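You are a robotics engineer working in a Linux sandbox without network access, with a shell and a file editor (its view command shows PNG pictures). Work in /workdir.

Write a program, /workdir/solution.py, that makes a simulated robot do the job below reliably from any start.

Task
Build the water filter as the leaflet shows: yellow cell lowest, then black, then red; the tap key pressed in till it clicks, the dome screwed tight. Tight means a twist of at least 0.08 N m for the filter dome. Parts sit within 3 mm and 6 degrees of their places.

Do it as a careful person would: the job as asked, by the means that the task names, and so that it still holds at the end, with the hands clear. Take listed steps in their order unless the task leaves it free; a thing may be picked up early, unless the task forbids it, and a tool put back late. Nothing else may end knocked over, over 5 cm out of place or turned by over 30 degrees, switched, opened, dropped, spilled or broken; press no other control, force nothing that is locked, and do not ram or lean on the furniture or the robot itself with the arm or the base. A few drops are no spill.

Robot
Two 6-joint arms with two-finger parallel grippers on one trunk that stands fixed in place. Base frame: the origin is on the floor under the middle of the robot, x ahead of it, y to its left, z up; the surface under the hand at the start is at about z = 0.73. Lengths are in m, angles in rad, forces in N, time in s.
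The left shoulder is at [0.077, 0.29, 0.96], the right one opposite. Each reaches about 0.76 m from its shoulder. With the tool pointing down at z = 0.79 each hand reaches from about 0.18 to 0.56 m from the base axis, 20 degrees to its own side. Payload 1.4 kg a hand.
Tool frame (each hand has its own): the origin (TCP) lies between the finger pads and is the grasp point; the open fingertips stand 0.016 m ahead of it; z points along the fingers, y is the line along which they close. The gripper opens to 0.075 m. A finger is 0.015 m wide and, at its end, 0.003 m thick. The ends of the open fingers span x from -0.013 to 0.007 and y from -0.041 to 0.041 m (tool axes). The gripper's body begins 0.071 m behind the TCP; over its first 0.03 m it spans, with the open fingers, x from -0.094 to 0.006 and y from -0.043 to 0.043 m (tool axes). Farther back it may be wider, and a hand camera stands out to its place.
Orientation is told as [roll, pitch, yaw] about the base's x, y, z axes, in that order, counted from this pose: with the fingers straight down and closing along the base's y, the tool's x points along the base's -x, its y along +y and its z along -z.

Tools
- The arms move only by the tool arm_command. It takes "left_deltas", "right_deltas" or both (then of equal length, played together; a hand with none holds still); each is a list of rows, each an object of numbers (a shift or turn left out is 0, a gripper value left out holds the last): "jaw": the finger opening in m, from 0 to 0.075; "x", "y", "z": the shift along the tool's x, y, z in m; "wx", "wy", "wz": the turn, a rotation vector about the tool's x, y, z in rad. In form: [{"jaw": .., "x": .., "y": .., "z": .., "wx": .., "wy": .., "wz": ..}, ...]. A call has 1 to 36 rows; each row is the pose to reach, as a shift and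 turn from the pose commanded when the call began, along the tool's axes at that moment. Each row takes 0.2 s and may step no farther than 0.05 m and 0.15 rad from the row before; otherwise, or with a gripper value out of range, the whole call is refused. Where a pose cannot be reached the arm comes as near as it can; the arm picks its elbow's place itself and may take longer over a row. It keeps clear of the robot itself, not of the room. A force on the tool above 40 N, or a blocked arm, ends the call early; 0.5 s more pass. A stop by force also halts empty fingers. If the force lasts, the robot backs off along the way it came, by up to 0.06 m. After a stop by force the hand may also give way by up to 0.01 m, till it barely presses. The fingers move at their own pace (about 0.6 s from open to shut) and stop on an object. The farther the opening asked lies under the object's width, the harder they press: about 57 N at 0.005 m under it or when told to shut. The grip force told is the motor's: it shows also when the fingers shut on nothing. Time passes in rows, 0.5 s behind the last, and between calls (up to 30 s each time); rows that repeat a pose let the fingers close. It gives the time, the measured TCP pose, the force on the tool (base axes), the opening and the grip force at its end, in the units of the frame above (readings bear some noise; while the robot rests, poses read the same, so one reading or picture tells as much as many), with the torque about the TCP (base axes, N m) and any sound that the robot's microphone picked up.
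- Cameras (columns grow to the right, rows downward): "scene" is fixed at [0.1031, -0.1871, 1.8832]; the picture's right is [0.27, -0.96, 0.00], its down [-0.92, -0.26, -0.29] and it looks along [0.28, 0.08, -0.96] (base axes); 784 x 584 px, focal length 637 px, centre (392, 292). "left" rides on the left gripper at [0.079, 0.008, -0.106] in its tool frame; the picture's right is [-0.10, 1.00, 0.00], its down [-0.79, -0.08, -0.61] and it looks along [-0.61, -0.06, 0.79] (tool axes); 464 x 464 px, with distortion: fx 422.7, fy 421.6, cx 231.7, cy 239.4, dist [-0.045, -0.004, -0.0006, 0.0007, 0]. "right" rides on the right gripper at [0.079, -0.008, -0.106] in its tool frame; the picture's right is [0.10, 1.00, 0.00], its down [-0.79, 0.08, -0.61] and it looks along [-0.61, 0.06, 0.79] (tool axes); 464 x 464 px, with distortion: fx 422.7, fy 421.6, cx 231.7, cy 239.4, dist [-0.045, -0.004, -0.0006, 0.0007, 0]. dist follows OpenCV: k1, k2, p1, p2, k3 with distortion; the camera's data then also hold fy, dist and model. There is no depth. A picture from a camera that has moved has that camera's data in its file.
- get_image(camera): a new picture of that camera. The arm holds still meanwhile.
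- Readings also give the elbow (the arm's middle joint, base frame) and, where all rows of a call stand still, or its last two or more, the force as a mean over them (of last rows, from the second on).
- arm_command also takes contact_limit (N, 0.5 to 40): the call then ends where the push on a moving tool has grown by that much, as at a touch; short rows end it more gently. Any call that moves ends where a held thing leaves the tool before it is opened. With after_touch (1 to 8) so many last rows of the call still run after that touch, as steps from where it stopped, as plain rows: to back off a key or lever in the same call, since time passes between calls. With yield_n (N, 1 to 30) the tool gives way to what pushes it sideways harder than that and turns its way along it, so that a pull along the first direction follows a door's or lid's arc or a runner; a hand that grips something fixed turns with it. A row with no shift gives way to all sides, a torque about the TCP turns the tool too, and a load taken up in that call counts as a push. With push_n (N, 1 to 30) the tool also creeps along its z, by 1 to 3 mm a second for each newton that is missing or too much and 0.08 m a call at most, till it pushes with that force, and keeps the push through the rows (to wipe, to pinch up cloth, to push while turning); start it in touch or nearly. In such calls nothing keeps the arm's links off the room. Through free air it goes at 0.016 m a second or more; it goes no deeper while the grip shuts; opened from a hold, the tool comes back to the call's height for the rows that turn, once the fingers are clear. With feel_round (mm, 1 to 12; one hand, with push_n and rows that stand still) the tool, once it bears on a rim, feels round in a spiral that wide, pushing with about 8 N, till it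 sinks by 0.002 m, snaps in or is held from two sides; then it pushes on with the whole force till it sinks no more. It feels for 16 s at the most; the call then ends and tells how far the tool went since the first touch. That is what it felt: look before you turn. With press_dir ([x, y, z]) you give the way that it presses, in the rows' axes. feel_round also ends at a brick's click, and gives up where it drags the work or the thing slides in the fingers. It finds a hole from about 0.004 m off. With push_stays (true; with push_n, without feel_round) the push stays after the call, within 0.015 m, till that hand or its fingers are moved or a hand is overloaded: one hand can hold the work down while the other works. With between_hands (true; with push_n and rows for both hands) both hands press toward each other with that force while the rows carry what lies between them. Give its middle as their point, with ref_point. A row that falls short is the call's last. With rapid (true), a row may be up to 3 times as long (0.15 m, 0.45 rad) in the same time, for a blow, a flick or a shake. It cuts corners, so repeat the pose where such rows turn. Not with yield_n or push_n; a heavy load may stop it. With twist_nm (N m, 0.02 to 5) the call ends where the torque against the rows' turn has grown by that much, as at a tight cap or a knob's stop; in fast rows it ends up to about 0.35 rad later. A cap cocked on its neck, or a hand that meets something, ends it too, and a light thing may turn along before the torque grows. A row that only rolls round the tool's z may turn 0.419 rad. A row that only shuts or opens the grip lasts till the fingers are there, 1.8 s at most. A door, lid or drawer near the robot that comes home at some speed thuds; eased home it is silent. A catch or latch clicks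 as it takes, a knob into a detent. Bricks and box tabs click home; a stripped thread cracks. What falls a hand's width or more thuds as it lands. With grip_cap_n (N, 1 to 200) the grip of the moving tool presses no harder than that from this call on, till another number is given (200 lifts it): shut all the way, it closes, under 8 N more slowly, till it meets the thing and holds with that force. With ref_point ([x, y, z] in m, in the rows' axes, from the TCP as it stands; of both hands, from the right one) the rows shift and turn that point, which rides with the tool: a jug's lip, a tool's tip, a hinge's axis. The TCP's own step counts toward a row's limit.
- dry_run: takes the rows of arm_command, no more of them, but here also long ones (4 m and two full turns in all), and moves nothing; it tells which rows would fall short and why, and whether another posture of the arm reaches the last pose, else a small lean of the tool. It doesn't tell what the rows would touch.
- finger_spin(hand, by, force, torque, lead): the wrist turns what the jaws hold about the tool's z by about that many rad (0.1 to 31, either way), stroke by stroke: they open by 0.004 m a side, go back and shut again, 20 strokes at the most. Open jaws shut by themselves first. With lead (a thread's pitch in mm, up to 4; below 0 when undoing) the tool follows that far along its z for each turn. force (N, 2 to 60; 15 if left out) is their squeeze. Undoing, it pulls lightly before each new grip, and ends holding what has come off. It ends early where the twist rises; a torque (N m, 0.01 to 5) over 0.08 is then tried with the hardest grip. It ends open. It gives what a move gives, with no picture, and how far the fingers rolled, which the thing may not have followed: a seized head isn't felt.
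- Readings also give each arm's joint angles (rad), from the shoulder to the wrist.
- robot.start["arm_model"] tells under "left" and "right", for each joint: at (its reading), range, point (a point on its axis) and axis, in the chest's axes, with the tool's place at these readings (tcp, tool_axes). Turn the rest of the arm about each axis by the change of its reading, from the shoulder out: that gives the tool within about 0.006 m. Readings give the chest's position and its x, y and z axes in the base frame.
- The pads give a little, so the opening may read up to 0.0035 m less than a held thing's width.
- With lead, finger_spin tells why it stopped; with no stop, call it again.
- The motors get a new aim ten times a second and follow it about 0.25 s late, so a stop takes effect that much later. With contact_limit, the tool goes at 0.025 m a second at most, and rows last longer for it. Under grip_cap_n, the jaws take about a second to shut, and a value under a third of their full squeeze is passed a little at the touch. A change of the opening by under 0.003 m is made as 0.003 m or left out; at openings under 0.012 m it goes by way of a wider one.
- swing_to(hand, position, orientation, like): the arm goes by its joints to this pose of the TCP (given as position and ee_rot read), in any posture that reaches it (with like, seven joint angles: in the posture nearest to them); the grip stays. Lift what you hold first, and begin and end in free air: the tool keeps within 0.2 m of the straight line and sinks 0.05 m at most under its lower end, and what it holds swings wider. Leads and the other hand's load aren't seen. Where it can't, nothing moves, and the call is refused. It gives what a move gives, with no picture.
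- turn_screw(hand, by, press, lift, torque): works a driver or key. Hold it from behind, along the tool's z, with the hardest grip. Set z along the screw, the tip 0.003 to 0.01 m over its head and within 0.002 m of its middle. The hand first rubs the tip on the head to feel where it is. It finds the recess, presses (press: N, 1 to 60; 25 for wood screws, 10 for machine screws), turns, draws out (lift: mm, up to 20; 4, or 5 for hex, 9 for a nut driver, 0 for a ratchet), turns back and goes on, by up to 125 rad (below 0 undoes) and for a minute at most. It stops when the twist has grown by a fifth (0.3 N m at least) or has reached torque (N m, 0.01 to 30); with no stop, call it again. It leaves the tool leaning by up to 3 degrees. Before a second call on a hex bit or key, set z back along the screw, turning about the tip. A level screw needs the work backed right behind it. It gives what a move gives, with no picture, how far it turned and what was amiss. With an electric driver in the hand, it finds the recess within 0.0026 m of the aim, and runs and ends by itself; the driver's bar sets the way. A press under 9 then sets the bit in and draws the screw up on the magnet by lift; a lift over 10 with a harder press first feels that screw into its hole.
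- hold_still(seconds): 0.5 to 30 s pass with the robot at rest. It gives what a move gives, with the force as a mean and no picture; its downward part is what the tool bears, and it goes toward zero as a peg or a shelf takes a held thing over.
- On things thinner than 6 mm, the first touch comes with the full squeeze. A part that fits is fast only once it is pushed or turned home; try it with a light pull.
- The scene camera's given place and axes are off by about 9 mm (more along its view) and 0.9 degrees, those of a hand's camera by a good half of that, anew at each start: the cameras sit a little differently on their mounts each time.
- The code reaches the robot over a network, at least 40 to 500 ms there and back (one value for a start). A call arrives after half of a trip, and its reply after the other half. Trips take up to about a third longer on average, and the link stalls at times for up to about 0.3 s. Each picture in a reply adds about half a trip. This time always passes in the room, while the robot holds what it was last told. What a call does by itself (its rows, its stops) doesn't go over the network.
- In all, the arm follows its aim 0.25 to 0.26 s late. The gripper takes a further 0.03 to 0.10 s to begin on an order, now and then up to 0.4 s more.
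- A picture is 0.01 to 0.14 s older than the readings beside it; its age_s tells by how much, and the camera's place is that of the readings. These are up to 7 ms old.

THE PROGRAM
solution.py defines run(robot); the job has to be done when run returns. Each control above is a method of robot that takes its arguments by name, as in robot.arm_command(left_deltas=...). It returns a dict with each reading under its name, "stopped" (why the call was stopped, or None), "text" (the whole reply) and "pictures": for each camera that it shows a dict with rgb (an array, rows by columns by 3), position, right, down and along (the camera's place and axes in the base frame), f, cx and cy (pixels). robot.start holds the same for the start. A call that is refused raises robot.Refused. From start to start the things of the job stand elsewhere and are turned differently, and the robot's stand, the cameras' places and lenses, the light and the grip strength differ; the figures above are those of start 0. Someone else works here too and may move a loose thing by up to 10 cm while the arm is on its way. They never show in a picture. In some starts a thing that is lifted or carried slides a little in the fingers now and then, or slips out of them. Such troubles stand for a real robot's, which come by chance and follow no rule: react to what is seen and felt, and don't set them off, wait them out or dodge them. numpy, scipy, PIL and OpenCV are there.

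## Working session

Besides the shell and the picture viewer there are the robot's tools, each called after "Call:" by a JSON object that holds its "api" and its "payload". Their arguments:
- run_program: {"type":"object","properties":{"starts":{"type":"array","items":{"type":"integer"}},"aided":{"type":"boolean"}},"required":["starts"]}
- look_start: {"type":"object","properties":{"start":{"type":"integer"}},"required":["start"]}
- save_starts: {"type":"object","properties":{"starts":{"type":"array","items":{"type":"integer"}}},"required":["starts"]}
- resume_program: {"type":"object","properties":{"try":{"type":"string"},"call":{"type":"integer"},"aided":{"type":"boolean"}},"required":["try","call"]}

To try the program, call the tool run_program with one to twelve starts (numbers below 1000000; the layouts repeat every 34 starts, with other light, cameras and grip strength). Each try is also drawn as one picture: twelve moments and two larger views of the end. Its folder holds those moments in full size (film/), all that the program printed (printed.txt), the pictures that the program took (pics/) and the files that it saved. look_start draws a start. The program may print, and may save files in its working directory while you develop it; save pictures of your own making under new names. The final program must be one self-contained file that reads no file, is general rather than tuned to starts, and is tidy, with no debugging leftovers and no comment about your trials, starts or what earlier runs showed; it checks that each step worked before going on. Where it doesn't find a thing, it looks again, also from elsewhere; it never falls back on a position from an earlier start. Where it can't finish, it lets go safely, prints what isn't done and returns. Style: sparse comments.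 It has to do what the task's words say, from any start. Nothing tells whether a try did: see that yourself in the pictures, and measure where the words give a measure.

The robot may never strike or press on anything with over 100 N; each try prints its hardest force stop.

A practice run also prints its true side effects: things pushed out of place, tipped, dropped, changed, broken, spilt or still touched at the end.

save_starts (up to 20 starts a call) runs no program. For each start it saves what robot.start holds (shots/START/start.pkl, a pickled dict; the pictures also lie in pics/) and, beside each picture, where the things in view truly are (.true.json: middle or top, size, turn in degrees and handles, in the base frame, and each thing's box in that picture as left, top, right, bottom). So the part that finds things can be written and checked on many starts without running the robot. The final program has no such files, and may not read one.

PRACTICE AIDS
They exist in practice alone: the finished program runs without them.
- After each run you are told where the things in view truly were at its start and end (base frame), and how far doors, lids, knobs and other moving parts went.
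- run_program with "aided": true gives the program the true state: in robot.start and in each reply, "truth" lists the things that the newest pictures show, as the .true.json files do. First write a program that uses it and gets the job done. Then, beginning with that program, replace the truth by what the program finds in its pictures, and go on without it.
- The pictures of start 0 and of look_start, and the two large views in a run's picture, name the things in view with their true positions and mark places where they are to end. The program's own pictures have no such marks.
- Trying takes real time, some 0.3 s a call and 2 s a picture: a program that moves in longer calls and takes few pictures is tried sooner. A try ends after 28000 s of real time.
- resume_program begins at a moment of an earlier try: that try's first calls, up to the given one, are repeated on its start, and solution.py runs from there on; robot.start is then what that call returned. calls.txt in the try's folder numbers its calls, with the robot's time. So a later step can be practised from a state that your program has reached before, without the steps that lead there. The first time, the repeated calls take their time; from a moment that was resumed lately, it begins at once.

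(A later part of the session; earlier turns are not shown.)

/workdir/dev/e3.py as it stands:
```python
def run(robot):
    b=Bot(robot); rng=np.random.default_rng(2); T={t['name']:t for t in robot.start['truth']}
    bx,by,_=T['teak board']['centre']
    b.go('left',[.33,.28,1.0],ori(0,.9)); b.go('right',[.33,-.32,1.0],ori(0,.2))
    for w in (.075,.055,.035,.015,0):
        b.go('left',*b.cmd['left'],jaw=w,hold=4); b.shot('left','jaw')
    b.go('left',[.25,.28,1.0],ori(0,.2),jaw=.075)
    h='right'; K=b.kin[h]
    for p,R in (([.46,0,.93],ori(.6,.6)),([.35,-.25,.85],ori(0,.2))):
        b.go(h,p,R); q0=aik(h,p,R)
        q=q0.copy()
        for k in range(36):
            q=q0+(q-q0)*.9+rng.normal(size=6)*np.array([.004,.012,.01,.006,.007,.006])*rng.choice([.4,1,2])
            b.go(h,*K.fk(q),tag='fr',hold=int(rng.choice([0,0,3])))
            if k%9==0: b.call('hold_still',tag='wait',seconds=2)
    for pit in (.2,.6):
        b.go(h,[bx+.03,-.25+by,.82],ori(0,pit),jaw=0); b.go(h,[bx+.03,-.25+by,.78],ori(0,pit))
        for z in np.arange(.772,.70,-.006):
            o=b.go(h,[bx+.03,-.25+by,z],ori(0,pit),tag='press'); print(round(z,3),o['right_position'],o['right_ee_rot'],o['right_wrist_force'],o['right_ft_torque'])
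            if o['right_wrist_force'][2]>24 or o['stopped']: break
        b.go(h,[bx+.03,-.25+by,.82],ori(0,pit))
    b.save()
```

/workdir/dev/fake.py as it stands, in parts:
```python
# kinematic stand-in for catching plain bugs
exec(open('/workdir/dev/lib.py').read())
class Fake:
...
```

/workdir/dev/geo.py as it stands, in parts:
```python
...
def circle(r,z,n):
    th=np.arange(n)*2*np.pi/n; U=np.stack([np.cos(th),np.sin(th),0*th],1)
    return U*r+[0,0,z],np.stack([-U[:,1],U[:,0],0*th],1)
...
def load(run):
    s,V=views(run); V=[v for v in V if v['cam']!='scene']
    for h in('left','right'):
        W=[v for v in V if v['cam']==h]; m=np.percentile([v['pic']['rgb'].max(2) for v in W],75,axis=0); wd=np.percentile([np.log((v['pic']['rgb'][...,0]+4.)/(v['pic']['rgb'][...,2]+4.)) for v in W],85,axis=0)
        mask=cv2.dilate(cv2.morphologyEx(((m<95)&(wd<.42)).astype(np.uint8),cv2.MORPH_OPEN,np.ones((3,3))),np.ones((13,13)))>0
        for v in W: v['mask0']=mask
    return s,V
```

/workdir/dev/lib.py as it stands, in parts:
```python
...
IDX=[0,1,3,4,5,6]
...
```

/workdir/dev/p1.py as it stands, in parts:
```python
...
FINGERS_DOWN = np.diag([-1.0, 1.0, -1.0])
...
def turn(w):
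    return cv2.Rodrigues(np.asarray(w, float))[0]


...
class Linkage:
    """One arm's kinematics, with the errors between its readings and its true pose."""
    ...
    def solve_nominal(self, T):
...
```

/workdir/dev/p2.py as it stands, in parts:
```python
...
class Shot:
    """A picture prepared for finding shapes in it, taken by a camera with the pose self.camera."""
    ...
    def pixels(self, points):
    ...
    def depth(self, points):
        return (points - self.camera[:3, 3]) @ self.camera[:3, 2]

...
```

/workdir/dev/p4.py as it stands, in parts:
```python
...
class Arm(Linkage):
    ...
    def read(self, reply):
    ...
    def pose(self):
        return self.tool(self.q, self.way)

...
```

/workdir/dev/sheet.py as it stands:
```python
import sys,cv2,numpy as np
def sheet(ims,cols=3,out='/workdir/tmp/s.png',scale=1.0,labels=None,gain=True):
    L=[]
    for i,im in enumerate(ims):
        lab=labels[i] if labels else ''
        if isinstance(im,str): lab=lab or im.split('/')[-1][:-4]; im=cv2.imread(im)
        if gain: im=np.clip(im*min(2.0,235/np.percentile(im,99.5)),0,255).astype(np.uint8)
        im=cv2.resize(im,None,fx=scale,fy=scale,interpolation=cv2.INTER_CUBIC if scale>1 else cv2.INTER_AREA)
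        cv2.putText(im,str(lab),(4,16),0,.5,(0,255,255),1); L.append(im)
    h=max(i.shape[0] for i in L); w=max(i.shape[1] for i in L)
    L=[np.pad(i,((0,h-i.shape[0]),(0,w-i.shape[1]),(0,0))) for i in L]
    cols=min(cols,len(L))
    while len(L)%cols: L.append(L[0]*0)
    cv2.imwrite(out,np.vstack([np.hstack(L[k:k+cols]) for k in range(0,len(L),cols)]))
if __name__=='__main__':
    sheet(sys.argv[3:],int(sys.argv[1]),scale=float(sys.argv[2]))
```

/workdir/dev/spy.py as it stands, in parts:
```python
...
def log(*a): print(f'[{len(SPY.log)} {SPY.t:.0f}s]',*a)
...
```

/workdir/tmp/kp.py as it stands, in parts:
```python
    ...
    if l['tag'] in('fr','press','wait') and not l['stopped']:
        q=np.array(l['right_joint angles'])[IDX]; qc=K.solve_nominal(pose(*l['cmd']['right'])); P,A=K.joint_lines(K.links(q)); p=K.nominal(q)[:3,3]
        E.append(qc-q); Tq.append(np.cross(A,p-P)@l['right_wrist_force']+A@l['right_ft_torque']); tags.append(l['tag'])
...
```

Call:
{"api": "run_program", "payload": {"starts": [0], "aided": true}}

```text
start 0: the program ran to its end; ended at 153 s after 112 calls; force stops 0; side effects: none; picture: runs/007_start0/film.png
truly, at the start (base frame, m): mineral stone case middle [0.52, 0.14, 0.765], turned -90.0 degrees; filter deck middle [0.385, 0.175, 0.755], turned -90.0 degrees; cartridge sleeve middle [0.303, -0.02, 0.774], turned 49.0 degrees; sand cell middle [0.319, -0.194, 0.752], turned -147.0 degrees; charcoal cell middle [0.585, -0.145, 0.752], turned 146.0 degrees; resin cell middle [0.581, -0.255, 0.752], turned -18.0 degrees; tank ring middle [0.385, 0.363, 0.784], turned -84.0 degrees; tank lid middle [0.452, -0.419, 0.761], turned -134.0 degrees; tap key middle [0.365, -0.25, 0.752], turned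 -9.0 degrees; filter dome middle [0.489, -0.141, 0.771], turned 179.0 degrees; filter tank middle [0.461, 0.0, 0.804], turned -90.0 degrees; teak board middle [0.46, 0.0, 0.742], turned -90.0 degrees; red checked towel middle [0.424, -0.737, 0.751], its own corners [[0.417, -0.645, 0.731], [0.355, -0.778, 0.731], [0.43, -0.826, 0.741], [0.454, -0.665, 0.731]], 25% lying open; wooden tray middle [-0.02, -0.615, 0.741], turned 0.0 degrees
truly, at the end (base frame, m): mineral stone case middle [0.52, 0.14, 0.765], turned -90.0 degrees; filter deck middle [0.385, 0.175, 0.755], turned -90.0 degrees; cartridge sleeve middle [0.303, -0.02, 0.774], turned 49.0 degrees; sand cell middle [0.319, -0.194, 0.752], turned -147.0 degrees; charcoal cell middle [0.585, -0.145, 0.752], turned 146.0 degrees; resin cell middle [0.581, -0.255, 0.752], turned -18.0 degrees; tank ring middle [0.385, 0.363, 0.784], turned -84.0 degrees; tank lid middle [0.452, -0.419, 0.761], turned -134.0 degrees; tap key middle [0.365, -0.25, 0.752], turned -9.0 degrees; filter dome middle [0.489, -0.141, 0.771], turned 179.0 degrees; filter tank middle [0.461, 0.0, 0.804], turned -90.0 degrees; teak board middle [0.46, 0.0, 0.742], turned -90.0 degrees
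[35 69s] {'case': (11, [-1.2, -2.6, 0.6]), 'lid': (7, [-3.7, -2.6, 0.3]), 'tank': (11, [17.0, -2.4, 0.6]), 'black': (4, [-2.5, -2.8, -0.1]), 'deck': (11, [-0.9, -1.9, 0.3]), 'sleeve': (7, [-2.0, -1.7, 0.6]), 'red': (5, [-2.9, -2.7, -0.1]), 'yellow': (4, [-2.7, -1.8, 0.1]), 'dome': (8, [-2.7, -2.3, -0.2]), 'key': (8, [-3.2, -1.9, -0.2]), 'ring': (6, [-0.5, -2.1, 0.4])}
[35 69s] [ -4.3   3.9   2.8 -50.  -23.8  25.3 -10.9   1.6   1.4  -0.4 -14.5   0.   -0.1  -3.7   4.6  -4.2   0.2  -3.1] [4.9 4.3 3.5 3.1 1.4 4.  4.2 2.6 0.9 1.5 2.7 2.9 0.2 0.4 0.3 1.1 1.  3.6]
[35 69s] [ -8.6  -8.8   3.3  35.7 -18.3   0.5   6.6  -1.3  -2.4  -1.4  -6.4  -0.8   1.5  -1.    4.3  -2.   -1.7  -5.1] [4.9 3.6 3.  2.4 1.  3.9 4.  2.5 0.8 1.1 2.  2.9 0.2 0.5 0.3 1.  1.  3.7]
[40 76s] [4.6 2.7 2.8 3.5 1.2] [ 0.  10.8  2.   0.   4.1  2.8] [ 3.7 16.6  1.7  3.2  0.   4. ]
[44 79s] [3.9 1.1 1.4 1.  0.8] [ 0.  10.   5.5  0.   1.5  2.8] [ 3.2 18.4  4.4  3.2  0.   2. ]
[48 82s] [5.5 1.2 0.8 0.9 1.1] [1.7 8.6 3.3 0.  0.7 2.8] [ 3.2 18.4  4.   1.   0.   0. ]
[52 85s] [3.6 1.2 1.1 1.3 0.5] [1.8 9.  4.1 2.6 0.7 2.8] [ 3.2 17.8  2.7  0.2  2.   0.2]
[56 88s] [2.6 1.2 1.  1.  2.5] [ 1.3 14.1  0.   0.   0.7  2.8] [ 3.2 15.7  4.1  0.   3.5  0. ]
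[60 91s] [4.  2.5 1.5 2.2 1.6] [ 1.3 11.2  1.6  0.   0.7  2.8] [ 3.7 13.3  0.   8.5  5.5  8.2]
[65 97s] [3.3 1.2 3.1 2.4 3. ] [3.  5.9 4.  0.  2.  3.6] [ 1.8 10.5  0.   5.5  5.5  1.4]
[69 100s] [3.1 2.  1.6 1.  0.8] [0.7 6.4 2.6 0.  1.7 4.8] [ 2.9 10.5  1.7  8.   1.   0. ]
[73 103s] [3.7 0.3 0.5 0.6 0.3] [0.7 6.5 2.6 2.7 0.  0. ] [2.3 8.8 4.7 3.9 1.  0. ]
[77 106s] [1.8 1.1 1.2 2.  1.5] [0.7 7.5 2.6 0.2 0.  0. ] [ 2.2 11.   4.3  0.   1.   1.5]
[81 109s] [3.8 1.4 0.9 0.3 0.7] [0.  4.1 2.6 3.3 2.6 3.1] [ 4.8 10.2  4.8  0.   0.   0.7]
[85 112s] [1.  0.8 0.3 0.4 0.4] [0.  3.2 4.  1.3 3.9 4.5] [4.8 9.6 4.4 0.6 1.6 0.7]
cpu 21
```

```bash
cd /workdir; cat >> dev/lib.py <<'E'
def replay(run,h):
    s,L=pickle.load(open(f'/workdir/runs/{run}/log.pkl','rb')); K=Linkage(h)
    P=lambda o:pose(o[h+'_position'],Rotation.from_euler('xyz',o[h+'_ee_rot']).as_matrix()@FINGERS_DOWN); T=P(s); out=[]
    for i,l in enumerate(L):
        if l['call']=='arm_command' and h+'_deltas' in l['args']:
            rows=[T@pose([r[c] for c in 'xyz'],turn([r['w'+c] for c in 'xyz'])) for r in l['args'][h+'_deltas']]; T=P(l) if l['stopped'] else rows[-1]
            out.append(dict(i=i,tag=l['tag'],cmd=np.array([K.solve_nominal(r) for r in rows]),q=K.solve_nominal(P(l)),l=l))
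    return out
E
python - <<'E'
exec(open('/workdir/dev/lib.py').read())
O=replay('007_start0','right'); np.set_printoptions(formatter={'float':lambda x:f'{x:6.1f}'})
for a,b in zip(O,O[1:]):
    if b['tag']=='settle' and b['i']<75: print(b['i'],len(b['cmd']),'pre',(b['cmd'][-1]-a['q'])*1e3,'moved',(b['q']-a['q'])*1e3,'lag',(b['cmd'][-1]-b['q'])*1e3)
E
```

```text
35 15 pre [1212.5  698.0 -485.6 -727.8   24.8  131.7] moved [1207.2  688.3 -489.3 -707.5   22.3  128.9] lag [   5.3    9.7    3.7  -20.3    2.5    2.8]
36 1 pre [  12.7   12.6   13.7  -24.3    1.6   -4.7] moved [   8.9    2.8    1.3  -15.1    0.9   -3.6] lag [   3.9    9.8   12.4   -9.1    0.8   -1.2]
37 1 pre [  -9.4   10.5   17.6   -8.3   -6.5   -2.8] moved [  -6.0   -0.9   15.8   -6.1   -6.7    1.0] lag [  -3.4   11.3    1.8   -2.2    0.2   -3.9]
38 1 pre [  -3.2   13.1  -11.1   11.7    3.8   -6.1] moved [  -0.4    0.8    0.1    6.1    0.3   -1.8] lag [  -2.8   12.2  -11.1    5.6    3.5   -4.3]
39 1 pre [   5.5   12.9  -20.0    5.8    6.4   -5.7] moved [   5.4    2.1  -18.9    9.9    2.3   -1.4] lag [   0.0   10.8   -1.0   -4.2    4.1   -4.2]
40 1 pre [  -4.7   21.1   -5.6  -12.1    5.0   -4.3] moved [  -0.6    7.3   -3.3   -7.0    1.7   -0.5] lag [  -4.1   13.8   -2.3   -5.1    3.3   -3.8]
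41 1 pre [  -5.6   16.8   -4.9   -5.1    3.0   -3.6] moved [  -3.0    3.5    0.4   -1.0   -0.7   -0.8] lag [  -2.5   13.3   -5.3   -4.2    3.7   -2.8]
42 1 pre [  -3.6   12.9   -7.9   -4.2    3.9   -1.9] moved [  -0.8    3.3   -4.3   -1.0   -0.5   -0.7] lag [  -2.8    9.7   -3.6   -3.2    4.4   -1.2]
43 1 pre [  -3.2  -20.4    5.2   -3.3    5.2    0.8] moved [  -0.3   -2.0   -0.0   -0.9    3.7    2.1] lag [  -2.9  -18.4    5.2   -2.4    1.5   -1.3]
44 1 pre [   2.4   14.6  -32.8   25.9    0.5    0.0] moved [   1.7    4.8  -25.1   23.4   -1.0    1.4] lag [   0.7    9.9   -7.7    2.5    1.5   -1.4]
45 1 pre [   2.6    9.8   -9.9    4.7    1.4   -0.8] moved [   1.0    0.5   -3.9    3.4   -0.6   -0.8] lag [   1.6    9.3   -6.0    1.3    1.9   -0.0]
46 1 pre [   2.9    8.8    6.1   -4.0    2.0    1.4] moved [   0.7   -1.2    4.3   -5.1    0.5    0.5] lag [   2.2   10.0    1.8    1.1    1.5    0.9]
47 1 pre [   3.6   10.1   -8.5    4.5    1.7    1.0] moved [   1.5    1.8   -6.3   10.5    0.9   -1.0] lag [   2.0    8.3   -2.2   -5.9    0.8    2.0]
48 1 pre [   1.6   15.7  -21.4    5.6   -1.5    1.0] moved [  -0.4    4.5  -15.5    2.0   -0.8    1.1] lag [   2.0   11.1   -5.8    3.6   -0.7   -0.1]
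49 1 pre [   1.5   13.7   -7.0    6.5   -1.5   -0.1] moved [  -0.3    0.0   -0.5    0.4   -0.2   -0.2] lag [   1.9   13.6   -6.5    6.0   -1.4    0.2]
50 1 pre [   1.3   16.1   -7.7    8.9   -1.9    0.2] moved [  -0.8    7.3   -5.0    6.7   -1.1    0.4] lag [   2.1    8.8   -2.7    2.2   -0.8   -0.2]
51 1 pre [   1.9  -23.2    6.9   -4.6   -0.7   -0.3] moved [   0.1   -5.4    2.8   -4.4    1.3   -0.1] lag [   1.8  -17.8    4.1   -0.2   -2.0   -0.2]
52 1 pre [   2.6   13.8    5.7   -4.9   -2.2    0.3] moved [   0.6    1.5    9.9   -8.4   -0.9   -1.1] lag [   2.0   12.2   -4.2    3.5   -1.3    1.4]
53 1 pre [   2.3   15.7  -11.0    6.2   -1.4    1.5] moved [  -0.5   -0.1    0.6   -0.5   -0.3   -0.4] lag [   2.7   15.8  -11.6    6.7   -1.1    1.9]
54 1 pre [   3.2   19.5  -19.0   10.7   -1.3    2.0] moved [   1.0    5.4   -6.9    1.5    0.6    0.8] lag [   2.2   14.1  -12.2    9.2   -1.9    1.2]
55 1 pre [   2.5  -19.2  -13.6   11.8   -2.0    1.3] moved [   1.2   -1.2  -12.5   17.9    3.2    1.8] lag [   1.3  -18.0   -1.1   -6.1   -5.2   -0.5]
56 1 pre [  -7.0  -24.9   30.0  -26.0   -8.2   -3.3] moved [  -6.2  -12.0   26.5  -25.6   -2.6   -2.8] lag [  -0.8  -12.9    3.5   -0.4   -5.6   -0.5]
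57 1 pre [  -2.8   16.7    7.6   -1.1   -7.9   -2.0] moved [  -0.1    2.5    6.0    0.4   -3.1    1.7] lag [  -2.7   14.2    1.6   -1.4   -4.8   -3.8]
58 1 pre [  -4.4   14.4   -6.6   -2.4   -5.1   -6.0] moved [  -0.4    2.7   -1.2    0.5    0.7   -0.3] lag [  -4.0   11.7   -5.4   -2.9   -5.8   -5.7]
59 1 pre [  -5.6  -15.8   -6.7   -4.3   -6.2   -7.6] moved [  -1.2   -1.0   -7.8    4.8   -0.4    0.6] lag [  -4.5  -14.8    1.1   -9.2   -5.8   -8.2]
60 9 pre [-460.3 -429.5  800.2   30.3   19.0  141.1] moved [-456.5 -420.4  795.3   29.7   14.1  135.2] lag [  -3.8   -9.1    4.9    0.6    4.8    5.9]
61 1 pre [  -6.2   15.1   10.1    0.7   10.3    9.5] moved [  -1.2    3.5    4.9    2.7    5.8    7.1] lag [  -5.0   11.6    5.2   -2.0    4.5    2.4]
62 1 pre [  -6.9   12.3   -1.6   -2.0    3.7  -11.7] moved [  -5.1    5.7    1.5   -2.3   -0.2   -9.7] lag [  -1.8    6.6   -3.2    0.3    3.8   -2.0]
63 1 pre [   5.3  -13.7   -6.3    0.5    3.2    7.6] moved [   2.1    0.5   -3.8    3.2    0.0    0.1] lag [   3.2  -14.3   -2.6   -2.8    3.2    7.5]
64 1 pre [   7.0  -18.8   -3.4  -11.5    2.5   13.4] moved [   3.8   -8.3   -3.8   -6.0    0.6    9.7] lag [   3.2  -10.5    0.5   -5.5    2.0    3.6]
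65 1 pre [  -7.3    8.1    6.7    4.5   -8.3  -13.1] moved [  -5.0    0.5    4.7    0.5   -7.3   -8.5] lag [  -2.3    7.6    2.0    4.0   -1.0   -4.6]
66 1 pre [  -7.0    8.5   -2.0    6.6    4.6   -8.8] moved [  -2.3    1.4   -1.7    7.6    1.6   -4.9] lag [  -4.7    7.1   -0.4   -0.9    3.0   -3.9]
67 1 pre [  -8.0    7.6   -0.8   -8.9    4.7   -3.1] moved [  -5.1    0.1    0.4   -2.2    2.3   -4.1] lag [  -2.9    7.4   -1.2   -6.6    2.4    1.0]
68 1 pre [   5.3    7.8   -2.0   -7.9    2.5    8.4] moved [   4.6    0.7   -0.4   -0.1    0.8    3.5] lag [   0.7    7.1   -1.6   -7.8    1.7    4.8]
69 1 pre [  -4.1  -21.1   -4.6   12.0    0.9    4.4] moved [  -1.9  -11.6   -2.2   10.7   -0.3    0.9] lag [  -2.2   -9.5   -2.4    1.3    1.1    3.4]
70 1 pre [  -3.4    6.9   -3.2    2.6    0.4    1.8] moved [  -2.5    1.9   -0.7    2.9    0.2   -0.3] lag [  -0.9    5.0   -2.5   -0.3    0.1    2.2]
71 1 pre [  -0.9    4.5   -2.6   -9.6   -0.7    0.6] moved [  -0.1   -2.1    1.5   -5.7   -1.0   -0.3] lag [  -0.8    6.6   -4.2   -3.9    0.4    1.0]
72 1 pre [  -0.6    7.0   -5.2    4.0    0.4   -0.2] moved [   1.0   -0.3   -0.1    0.4    0.2    1.0] lag [  -1.7    7.3   -5.2    3.5    0.2   -1.2]
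73 1 pre [  -4.7   13.6   -6.1   -6.5   -0.5   -4.3] moved [  -1.6    2.9    0.1   -3.1   -0.4   -1.5] lag [  -3.1   10.7   -6.3   -3.3   -0.1   -2.7]
74 1 pre [  -5.3   14.3   -7.2   -2.8   -0.3   -7.2] moved [  -1.9    0.9   -0.9   -2.0    0.3    0.0] lag [  -3.4   13.5   -6.4   -0.9   -0.6   -7.2]
```

```bash
cd /workdir; python - <<'E'
exec(open('/workdir/dev/lib.py').read())
O=replay('007_start0','right'); np.set_printoptions(formatter={'float':lambda x:f'{x:5.1f}'})
for o in O: o['qj']=np.array(o['l']['right_joint angles'])[IDX]
print(np.std([o['q']-o['qj'] for o in O if o['tag']=='settle'],0)*1e3,np.mean([o['q']-o['qj'] for o in O if o['tag']=='settle'],0)*1e3)
for a,b in zip(O,O[1:]):
    if b['tag']=='settle' and (b['i']<48 or 60<b['i']<85): print(b['i'],'pre',(b['cmd'][-1]-a['qj'])*1e3,'moved',(b['qj']-a['qj'])*1e3,'lag',(b['cmd'][-1]-b['qj'])*1e3,b['l']['right_position'])
E
```

```text
[  0.7   1.0   1.3   1.3   0.8   0.9] [ -0.3  -0.0   0.0   0.1  -0.2  -0.2]
35 pre [1213.4 697.6 -485.6 -727.6  25.1 131.4] moved [1208.0 689.0 -490.0 -707.0  23.0 129.0] lag [  5.4   8.6   4.4 -20.6   2.1   2.4] [0.4777, 0.0038, 0.9388]
36 pre [ 12.8  11.5  14.4 -24.5   1.2  -5.2] moved [  9.0   2.0   1.0 -15.0   1.0  -4.0] lag [  3.8   9.5  13.4  -9.5   0.2  -1.2] [0.4775, 0.009, 0.9386]
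37 pre [ -9.5  10.2  18.5  -8.7  -7.1  -2.9] moved [ -5.0  -2.0  16.0  -5.0  -8.0   0.0] lag [ -4.5  12.2   2.5  -3.7   0.9  -2.9] [0.4766, 0.0059, 0.934]
38 pre [ -4.2  14.0 -10.3  10.2   4.6  -5.1] moved [  0.0   2.0  -2.0   6.0   1.0   0.0] lag [ -4.2  12.0  -8.3   4.2   3.6  -5.1] [0.4757, 0.0048, 0.9329]
39 pre [  4.0  12.6 -17.2   4.4   6.5  -6.5] moved [  5.0   2.0 -15.0   7.0   2.0  -3.0] lag [ -1.0  10.6  -2.2  -2.6   4.5  -3.5] [0.4763, 0.0082, 0.9376]
40 pre [ -5.7  20.9  -6.8 -10.5   5.4  -3.5] moved [ -2.0   7.0  -2.0  -8.0   2.0   0.0] lag [ -3.7  13.9  -4.8  -2.5   3.4  -3.5] [0.4784, 0.009, 0.9359]
41 pre [ -5.2  16.9  -7.3  -2.6   3.1  -3.3] moved [ -3.0   3.0   0.0   0.0   0.0   0.0] lag [ -2.2  13.9  -7.3  -2.6   3.1  -3.3] [0.4793, 0.0078, 0.9341]
42 pre [ -3.3  13.5  -9.9  -2.6   3.3  -2.4] moved [  0.0   3.0  -5.0   1.0  -2.0  -2.0] lag [ -3.3  10.5  -4.9  -3.6   5.3  -0.4] [0.4805, 0.0082, 0.9341]
43 pre [ -3.7 -19.5   4.0  -3.7   6.1   1.5] moved [  0.0  -1.0  -2.0   0.0   5.0   4.0] lag [ -3.7 -18.5   6.0  -3.7   1.1  -2.5] [0.4811, 0.0078, 0.9352]
44 pre [  1.6  14.5 -32.1  24.5   0.1  -1.1] moved [  1.0   5.0 -26.0  23.0  -1.0   0.0] lag [  0.6   9.5  -6.1   1.5   1.1  -1.1] [0.4812, 0.0093, 0.9393]
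45 pre [  2.5   9.5  -8.3   3.8   1.0  -0.5] moved [  0.0   0.0  -4.0   4.0   0.0   0.0] lag [  2.5   9.5  -4.3  -0.2   1.0  -0.5] [0.481, 0.0099, 0.9401]
46 pre [  3.9   9.0   7.8  -5.5   1.0   0.9] moved [  2.0   0.0   4.0  -4.0   0.0   0.0] lag [  1.9   9.0   3.8  -1.5   1.0   0.9] [0.4809, 0.0102, 0.9397]
47 pre [  3.2   9.1  -6.5   1.8   1.2   1.0] moved [  2.0   0.0  -2.0   5.0   1.0   0.0] lag [  1.2   9.1  -4.5  -3.2   0.2   1.0] [0.4799, 0.0102, 0.9399]
61 pre [ -6.5  14.7  12.5  -1.4  11.2   9.2] moved [  0.0   3.0   9.0  -2.0   7.0   7.0] lag [ -6.5  11.7   3.5   0.6   4.2   2.2] [0.3532, -0.2476, 0.8608]
62 pre [ -8.4  12.4  -3.3   0.6   3.4 -11.9] moved [ -7.0   7.0   0.0   0.0   0.0 -11.0] lag [ -1.4   5.4  -3.3   0.6   3.4  -0.9] [0.3529, -0.2496, 0.8589]
63 pre [  5.6 -15.0  -6.4   0.8   2.8   8.8] moved [  3.0  -2.0  -2.0   2.0   0.0   0.0] lag [  2.6 -13.0  -4.4  -1.2   2.8   8.8] [0.3533, -0.2489, 0.8596]
64 pre [  6.5 -17.5  -5.2 -10.0   2.2  14.6] moved [  4.0  -7.0  -5.0  -5.0   0.0  11.0] lag [  2.5 -10.5  -0.2  -5.0   2.2   3.6] [0.3567, -0.2468, 0.8629]
65 pre [ -8.1   8.1   6.1   5.1  -8.1 -13.1] moved [ -6.0   2.0   3.0   3.0  -7.0  -9.0] lag [ -2.1   6.1   3.1   2.1  -1.1  -4.1] [0.3549, -0.2478, 0.8616]
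66 pre [ -6.8   7.0  -0.9   4.7   4.6  -8.3] moved [ -1.0   0.0   0.0   6.0   2.0  -5.0] lag [ -5.8   7.0  -0.9  -1.3   2.6  -3.3] [0.3537, -0.2492, 0.8615]
67 pre [ -9.1   7.5  -1.4  -9.2   4.3  -2.5] moved [ -6.0   0.0   0.0  -2.0   2.0  -2.0] lag [ -3.1   7.5  -1.4  -7.2   2.3  -0.5] [0.3544, -0.2512, 0.8614]
68 pre [  5.1   7.9  -2.2  -8.5   2.4   6.9] moved [  4.0   2.0   0.0   0.0   1.0   2.0] lag [  1.1   5.9  -2.2  -8.5   1.4   4.9] [0.3543, -0.2498, 0.8613]
69 pre [ -3.7 -22.3  -5.2  11.2   0.6   4.4] moved [ -2.0 -14.0  -3.0  10.0  -1.0   2.0] lag [ -1.7  -8.3  -2.2   1.2   1.6   2.4] [0.3537, -0.2504, 0.8649]
70 pre [ -2.9   8.2  -3.0   2.6   0.8   0.8] moved [ -2.0   2.0   0.0   2.0   1.0   0.0] lag [ -0.9   6.2  -3.0   0.6  -0.2   0.8] [0.3532, -0.2513, 0.8645]
71 pre [ -0.9   5.6  -3.1  -8.7  -1.0  -0.7] moved [  0.0   0.0   0.0  -5.0  -1.0   0.0] lag [ -0.9   5.6  -3.1  -3.7  -0.0  -0.7] [0.3542, -0.251, 0.8648]
72 pre [ -0.8   6.0  -4.2   4.2   0.0  -1.9] moved [  2.0   0.0   0.0   2.0   1.0   0.0] lag [ -2.8   6.0  -4.2   2.2  -1.0  -1.9] [0.3541, -0.2507, 0.8649]
73 pre [ -5.8  12.3  -5.1  -7.8  -1.6  -5.0] moved [ -2.0   3.0   0.0  -4.0  -1.0   0.0] lag [ -3.8   9.3  -5.1  -3.8  -0.6  -5.0] [0.3546, -0.2511, 0.8641]
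74 pre [ -6.0  12.9  -6.1  -3.3  -0.8  -9.4] moved [ -1.0   0.0   0.0  -2.0   0.0  -2.0] lag [ -5.0  12.9  -6.1  -1.3  -0.8  -7.4] [0.3554, -0.2516, 0.8641]
75 pre [ -6.6  16.6  -6.9   4.7  -0.6 -10.4] moved [  0.0   9.0   0.0   4.0   1.0  -5.0] lag [ -6.6   7.6  -6.9   0.7  -1.6  -5.4] [0.3533, -0.2522, 0.8616]
76 pre [ -7.7 -14.5  -6.8  -2.7  -1.6  -3.8] moved [ -6.0  -4.0  -2.0  -4.0  -1.0  -2.0] lag [ -1.7 -10.5  -4.8   1.3  -0.6  -1.8] [0.356, -0.2528, 0.863]
77 pre [ -6.0 -19.7  18.4  -5.9  -3.3  -5.9] moved [  0.0  -8.0  14.0  -7.0   0.0   0.0] lag [ -6.0 -11.7   4.4   1.1  -3.3  -5.9] [0.3533, -0.2534, 0.8624]
78 pre [-10.3 -12.1   6.3   1.1  -5.0  -9.8] moved [ -5.0   0.0   4.0  -1.0   0.0  -5.0] lag [ -5.3 -12.1   2.3   2.1  -5.0  -4.8] [0.3527, -0.2554, 0.8615]
79 pre [  1.9 -12.4  -6.5   2.3  -6.6  -4.2] moved [  0.0  -2.0   0.0   0.0  -9.0  -4.0] lag [  1.9 -10.4  -6.5   2.3   2.4  -0.2] [0.3527, -0.2539, 0.8621]
80 pre [  3.2   8.6  -8.3   3.9   5.1   4.6] moved [  5.0   5.0  -4.0   1.0   2.0   2.0] lag [ -1.8   3.6  -4.3   2.9   3.1   2.6] [0.3525, -0.2531, 0.8611]
81 pre [ -0.0   4.9  -8.1   5.4   6.3   5.7] moved [ -1.0   4.0  -5.0   2.0   0.0   0.0] lag [  1.0   0.9  -3.1   3.4   6.3   5.7] [0.3536, -0.2528, 0.8615]
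82 pre [  0.9 -13.3   4.3   3.8  10.4   8.2] moved [  0.0  -2.0   0.0   2.0   7.0   3.0] lag [  0.9 -11.3   4.3   1.8   3.4   5.2] [0.3535, -0.2537, 0.8618]
83 pre [  0.8 -13.1   6.5  -1.7  -2.1   5.3] moved [  1.0  -4.0   3.0  -2.0  -2.0   0.0] lag [ -0.2  -9.1   3.5   0.3  -0.1   5.3] [0.3531, -0.2535, 0.8622]
84 pre [ -0.3   3.7  -4.9  -0.1  -1.1   5.0] moved [  0.0   0.0   0.0   0.0   0.0   0.0] lag [ -0.3   3.7  -4.9  -0.1  -1.1   5.0] [0.3532, -0.2534, 0.862]
```

```bash
cd /workdir; rm -f tmp/s.png; python - <<'E'
exec(open('/workdir/dev/lib.py').read())
s,L=pickle.load(open('runs/007_start0/log.pkl','rb')); ims=[]
for l in L:
    if 'extra' in l:
        C,P,r,T=l['extra']; pic=l['pictures']['left']; sh=Shot(pic,C); im=(255*(pic['rgb'][:,:,::-1]/255.)**.6).astype(np.uint8); im=cv2.resize(im,None,fx=1.1,fy=1.1)
        for u,d,a in zip(sh.pixels(P)*1.1,sh.depth(P),r):
            if d>.05: cv2.circle(im,tuple(u.astype(int).tolist()),int(a*465/d),(0,255,0),1)
        ims.append(im)
sheet(ims,3,gain=False)
E
```

```text
(no output)
```

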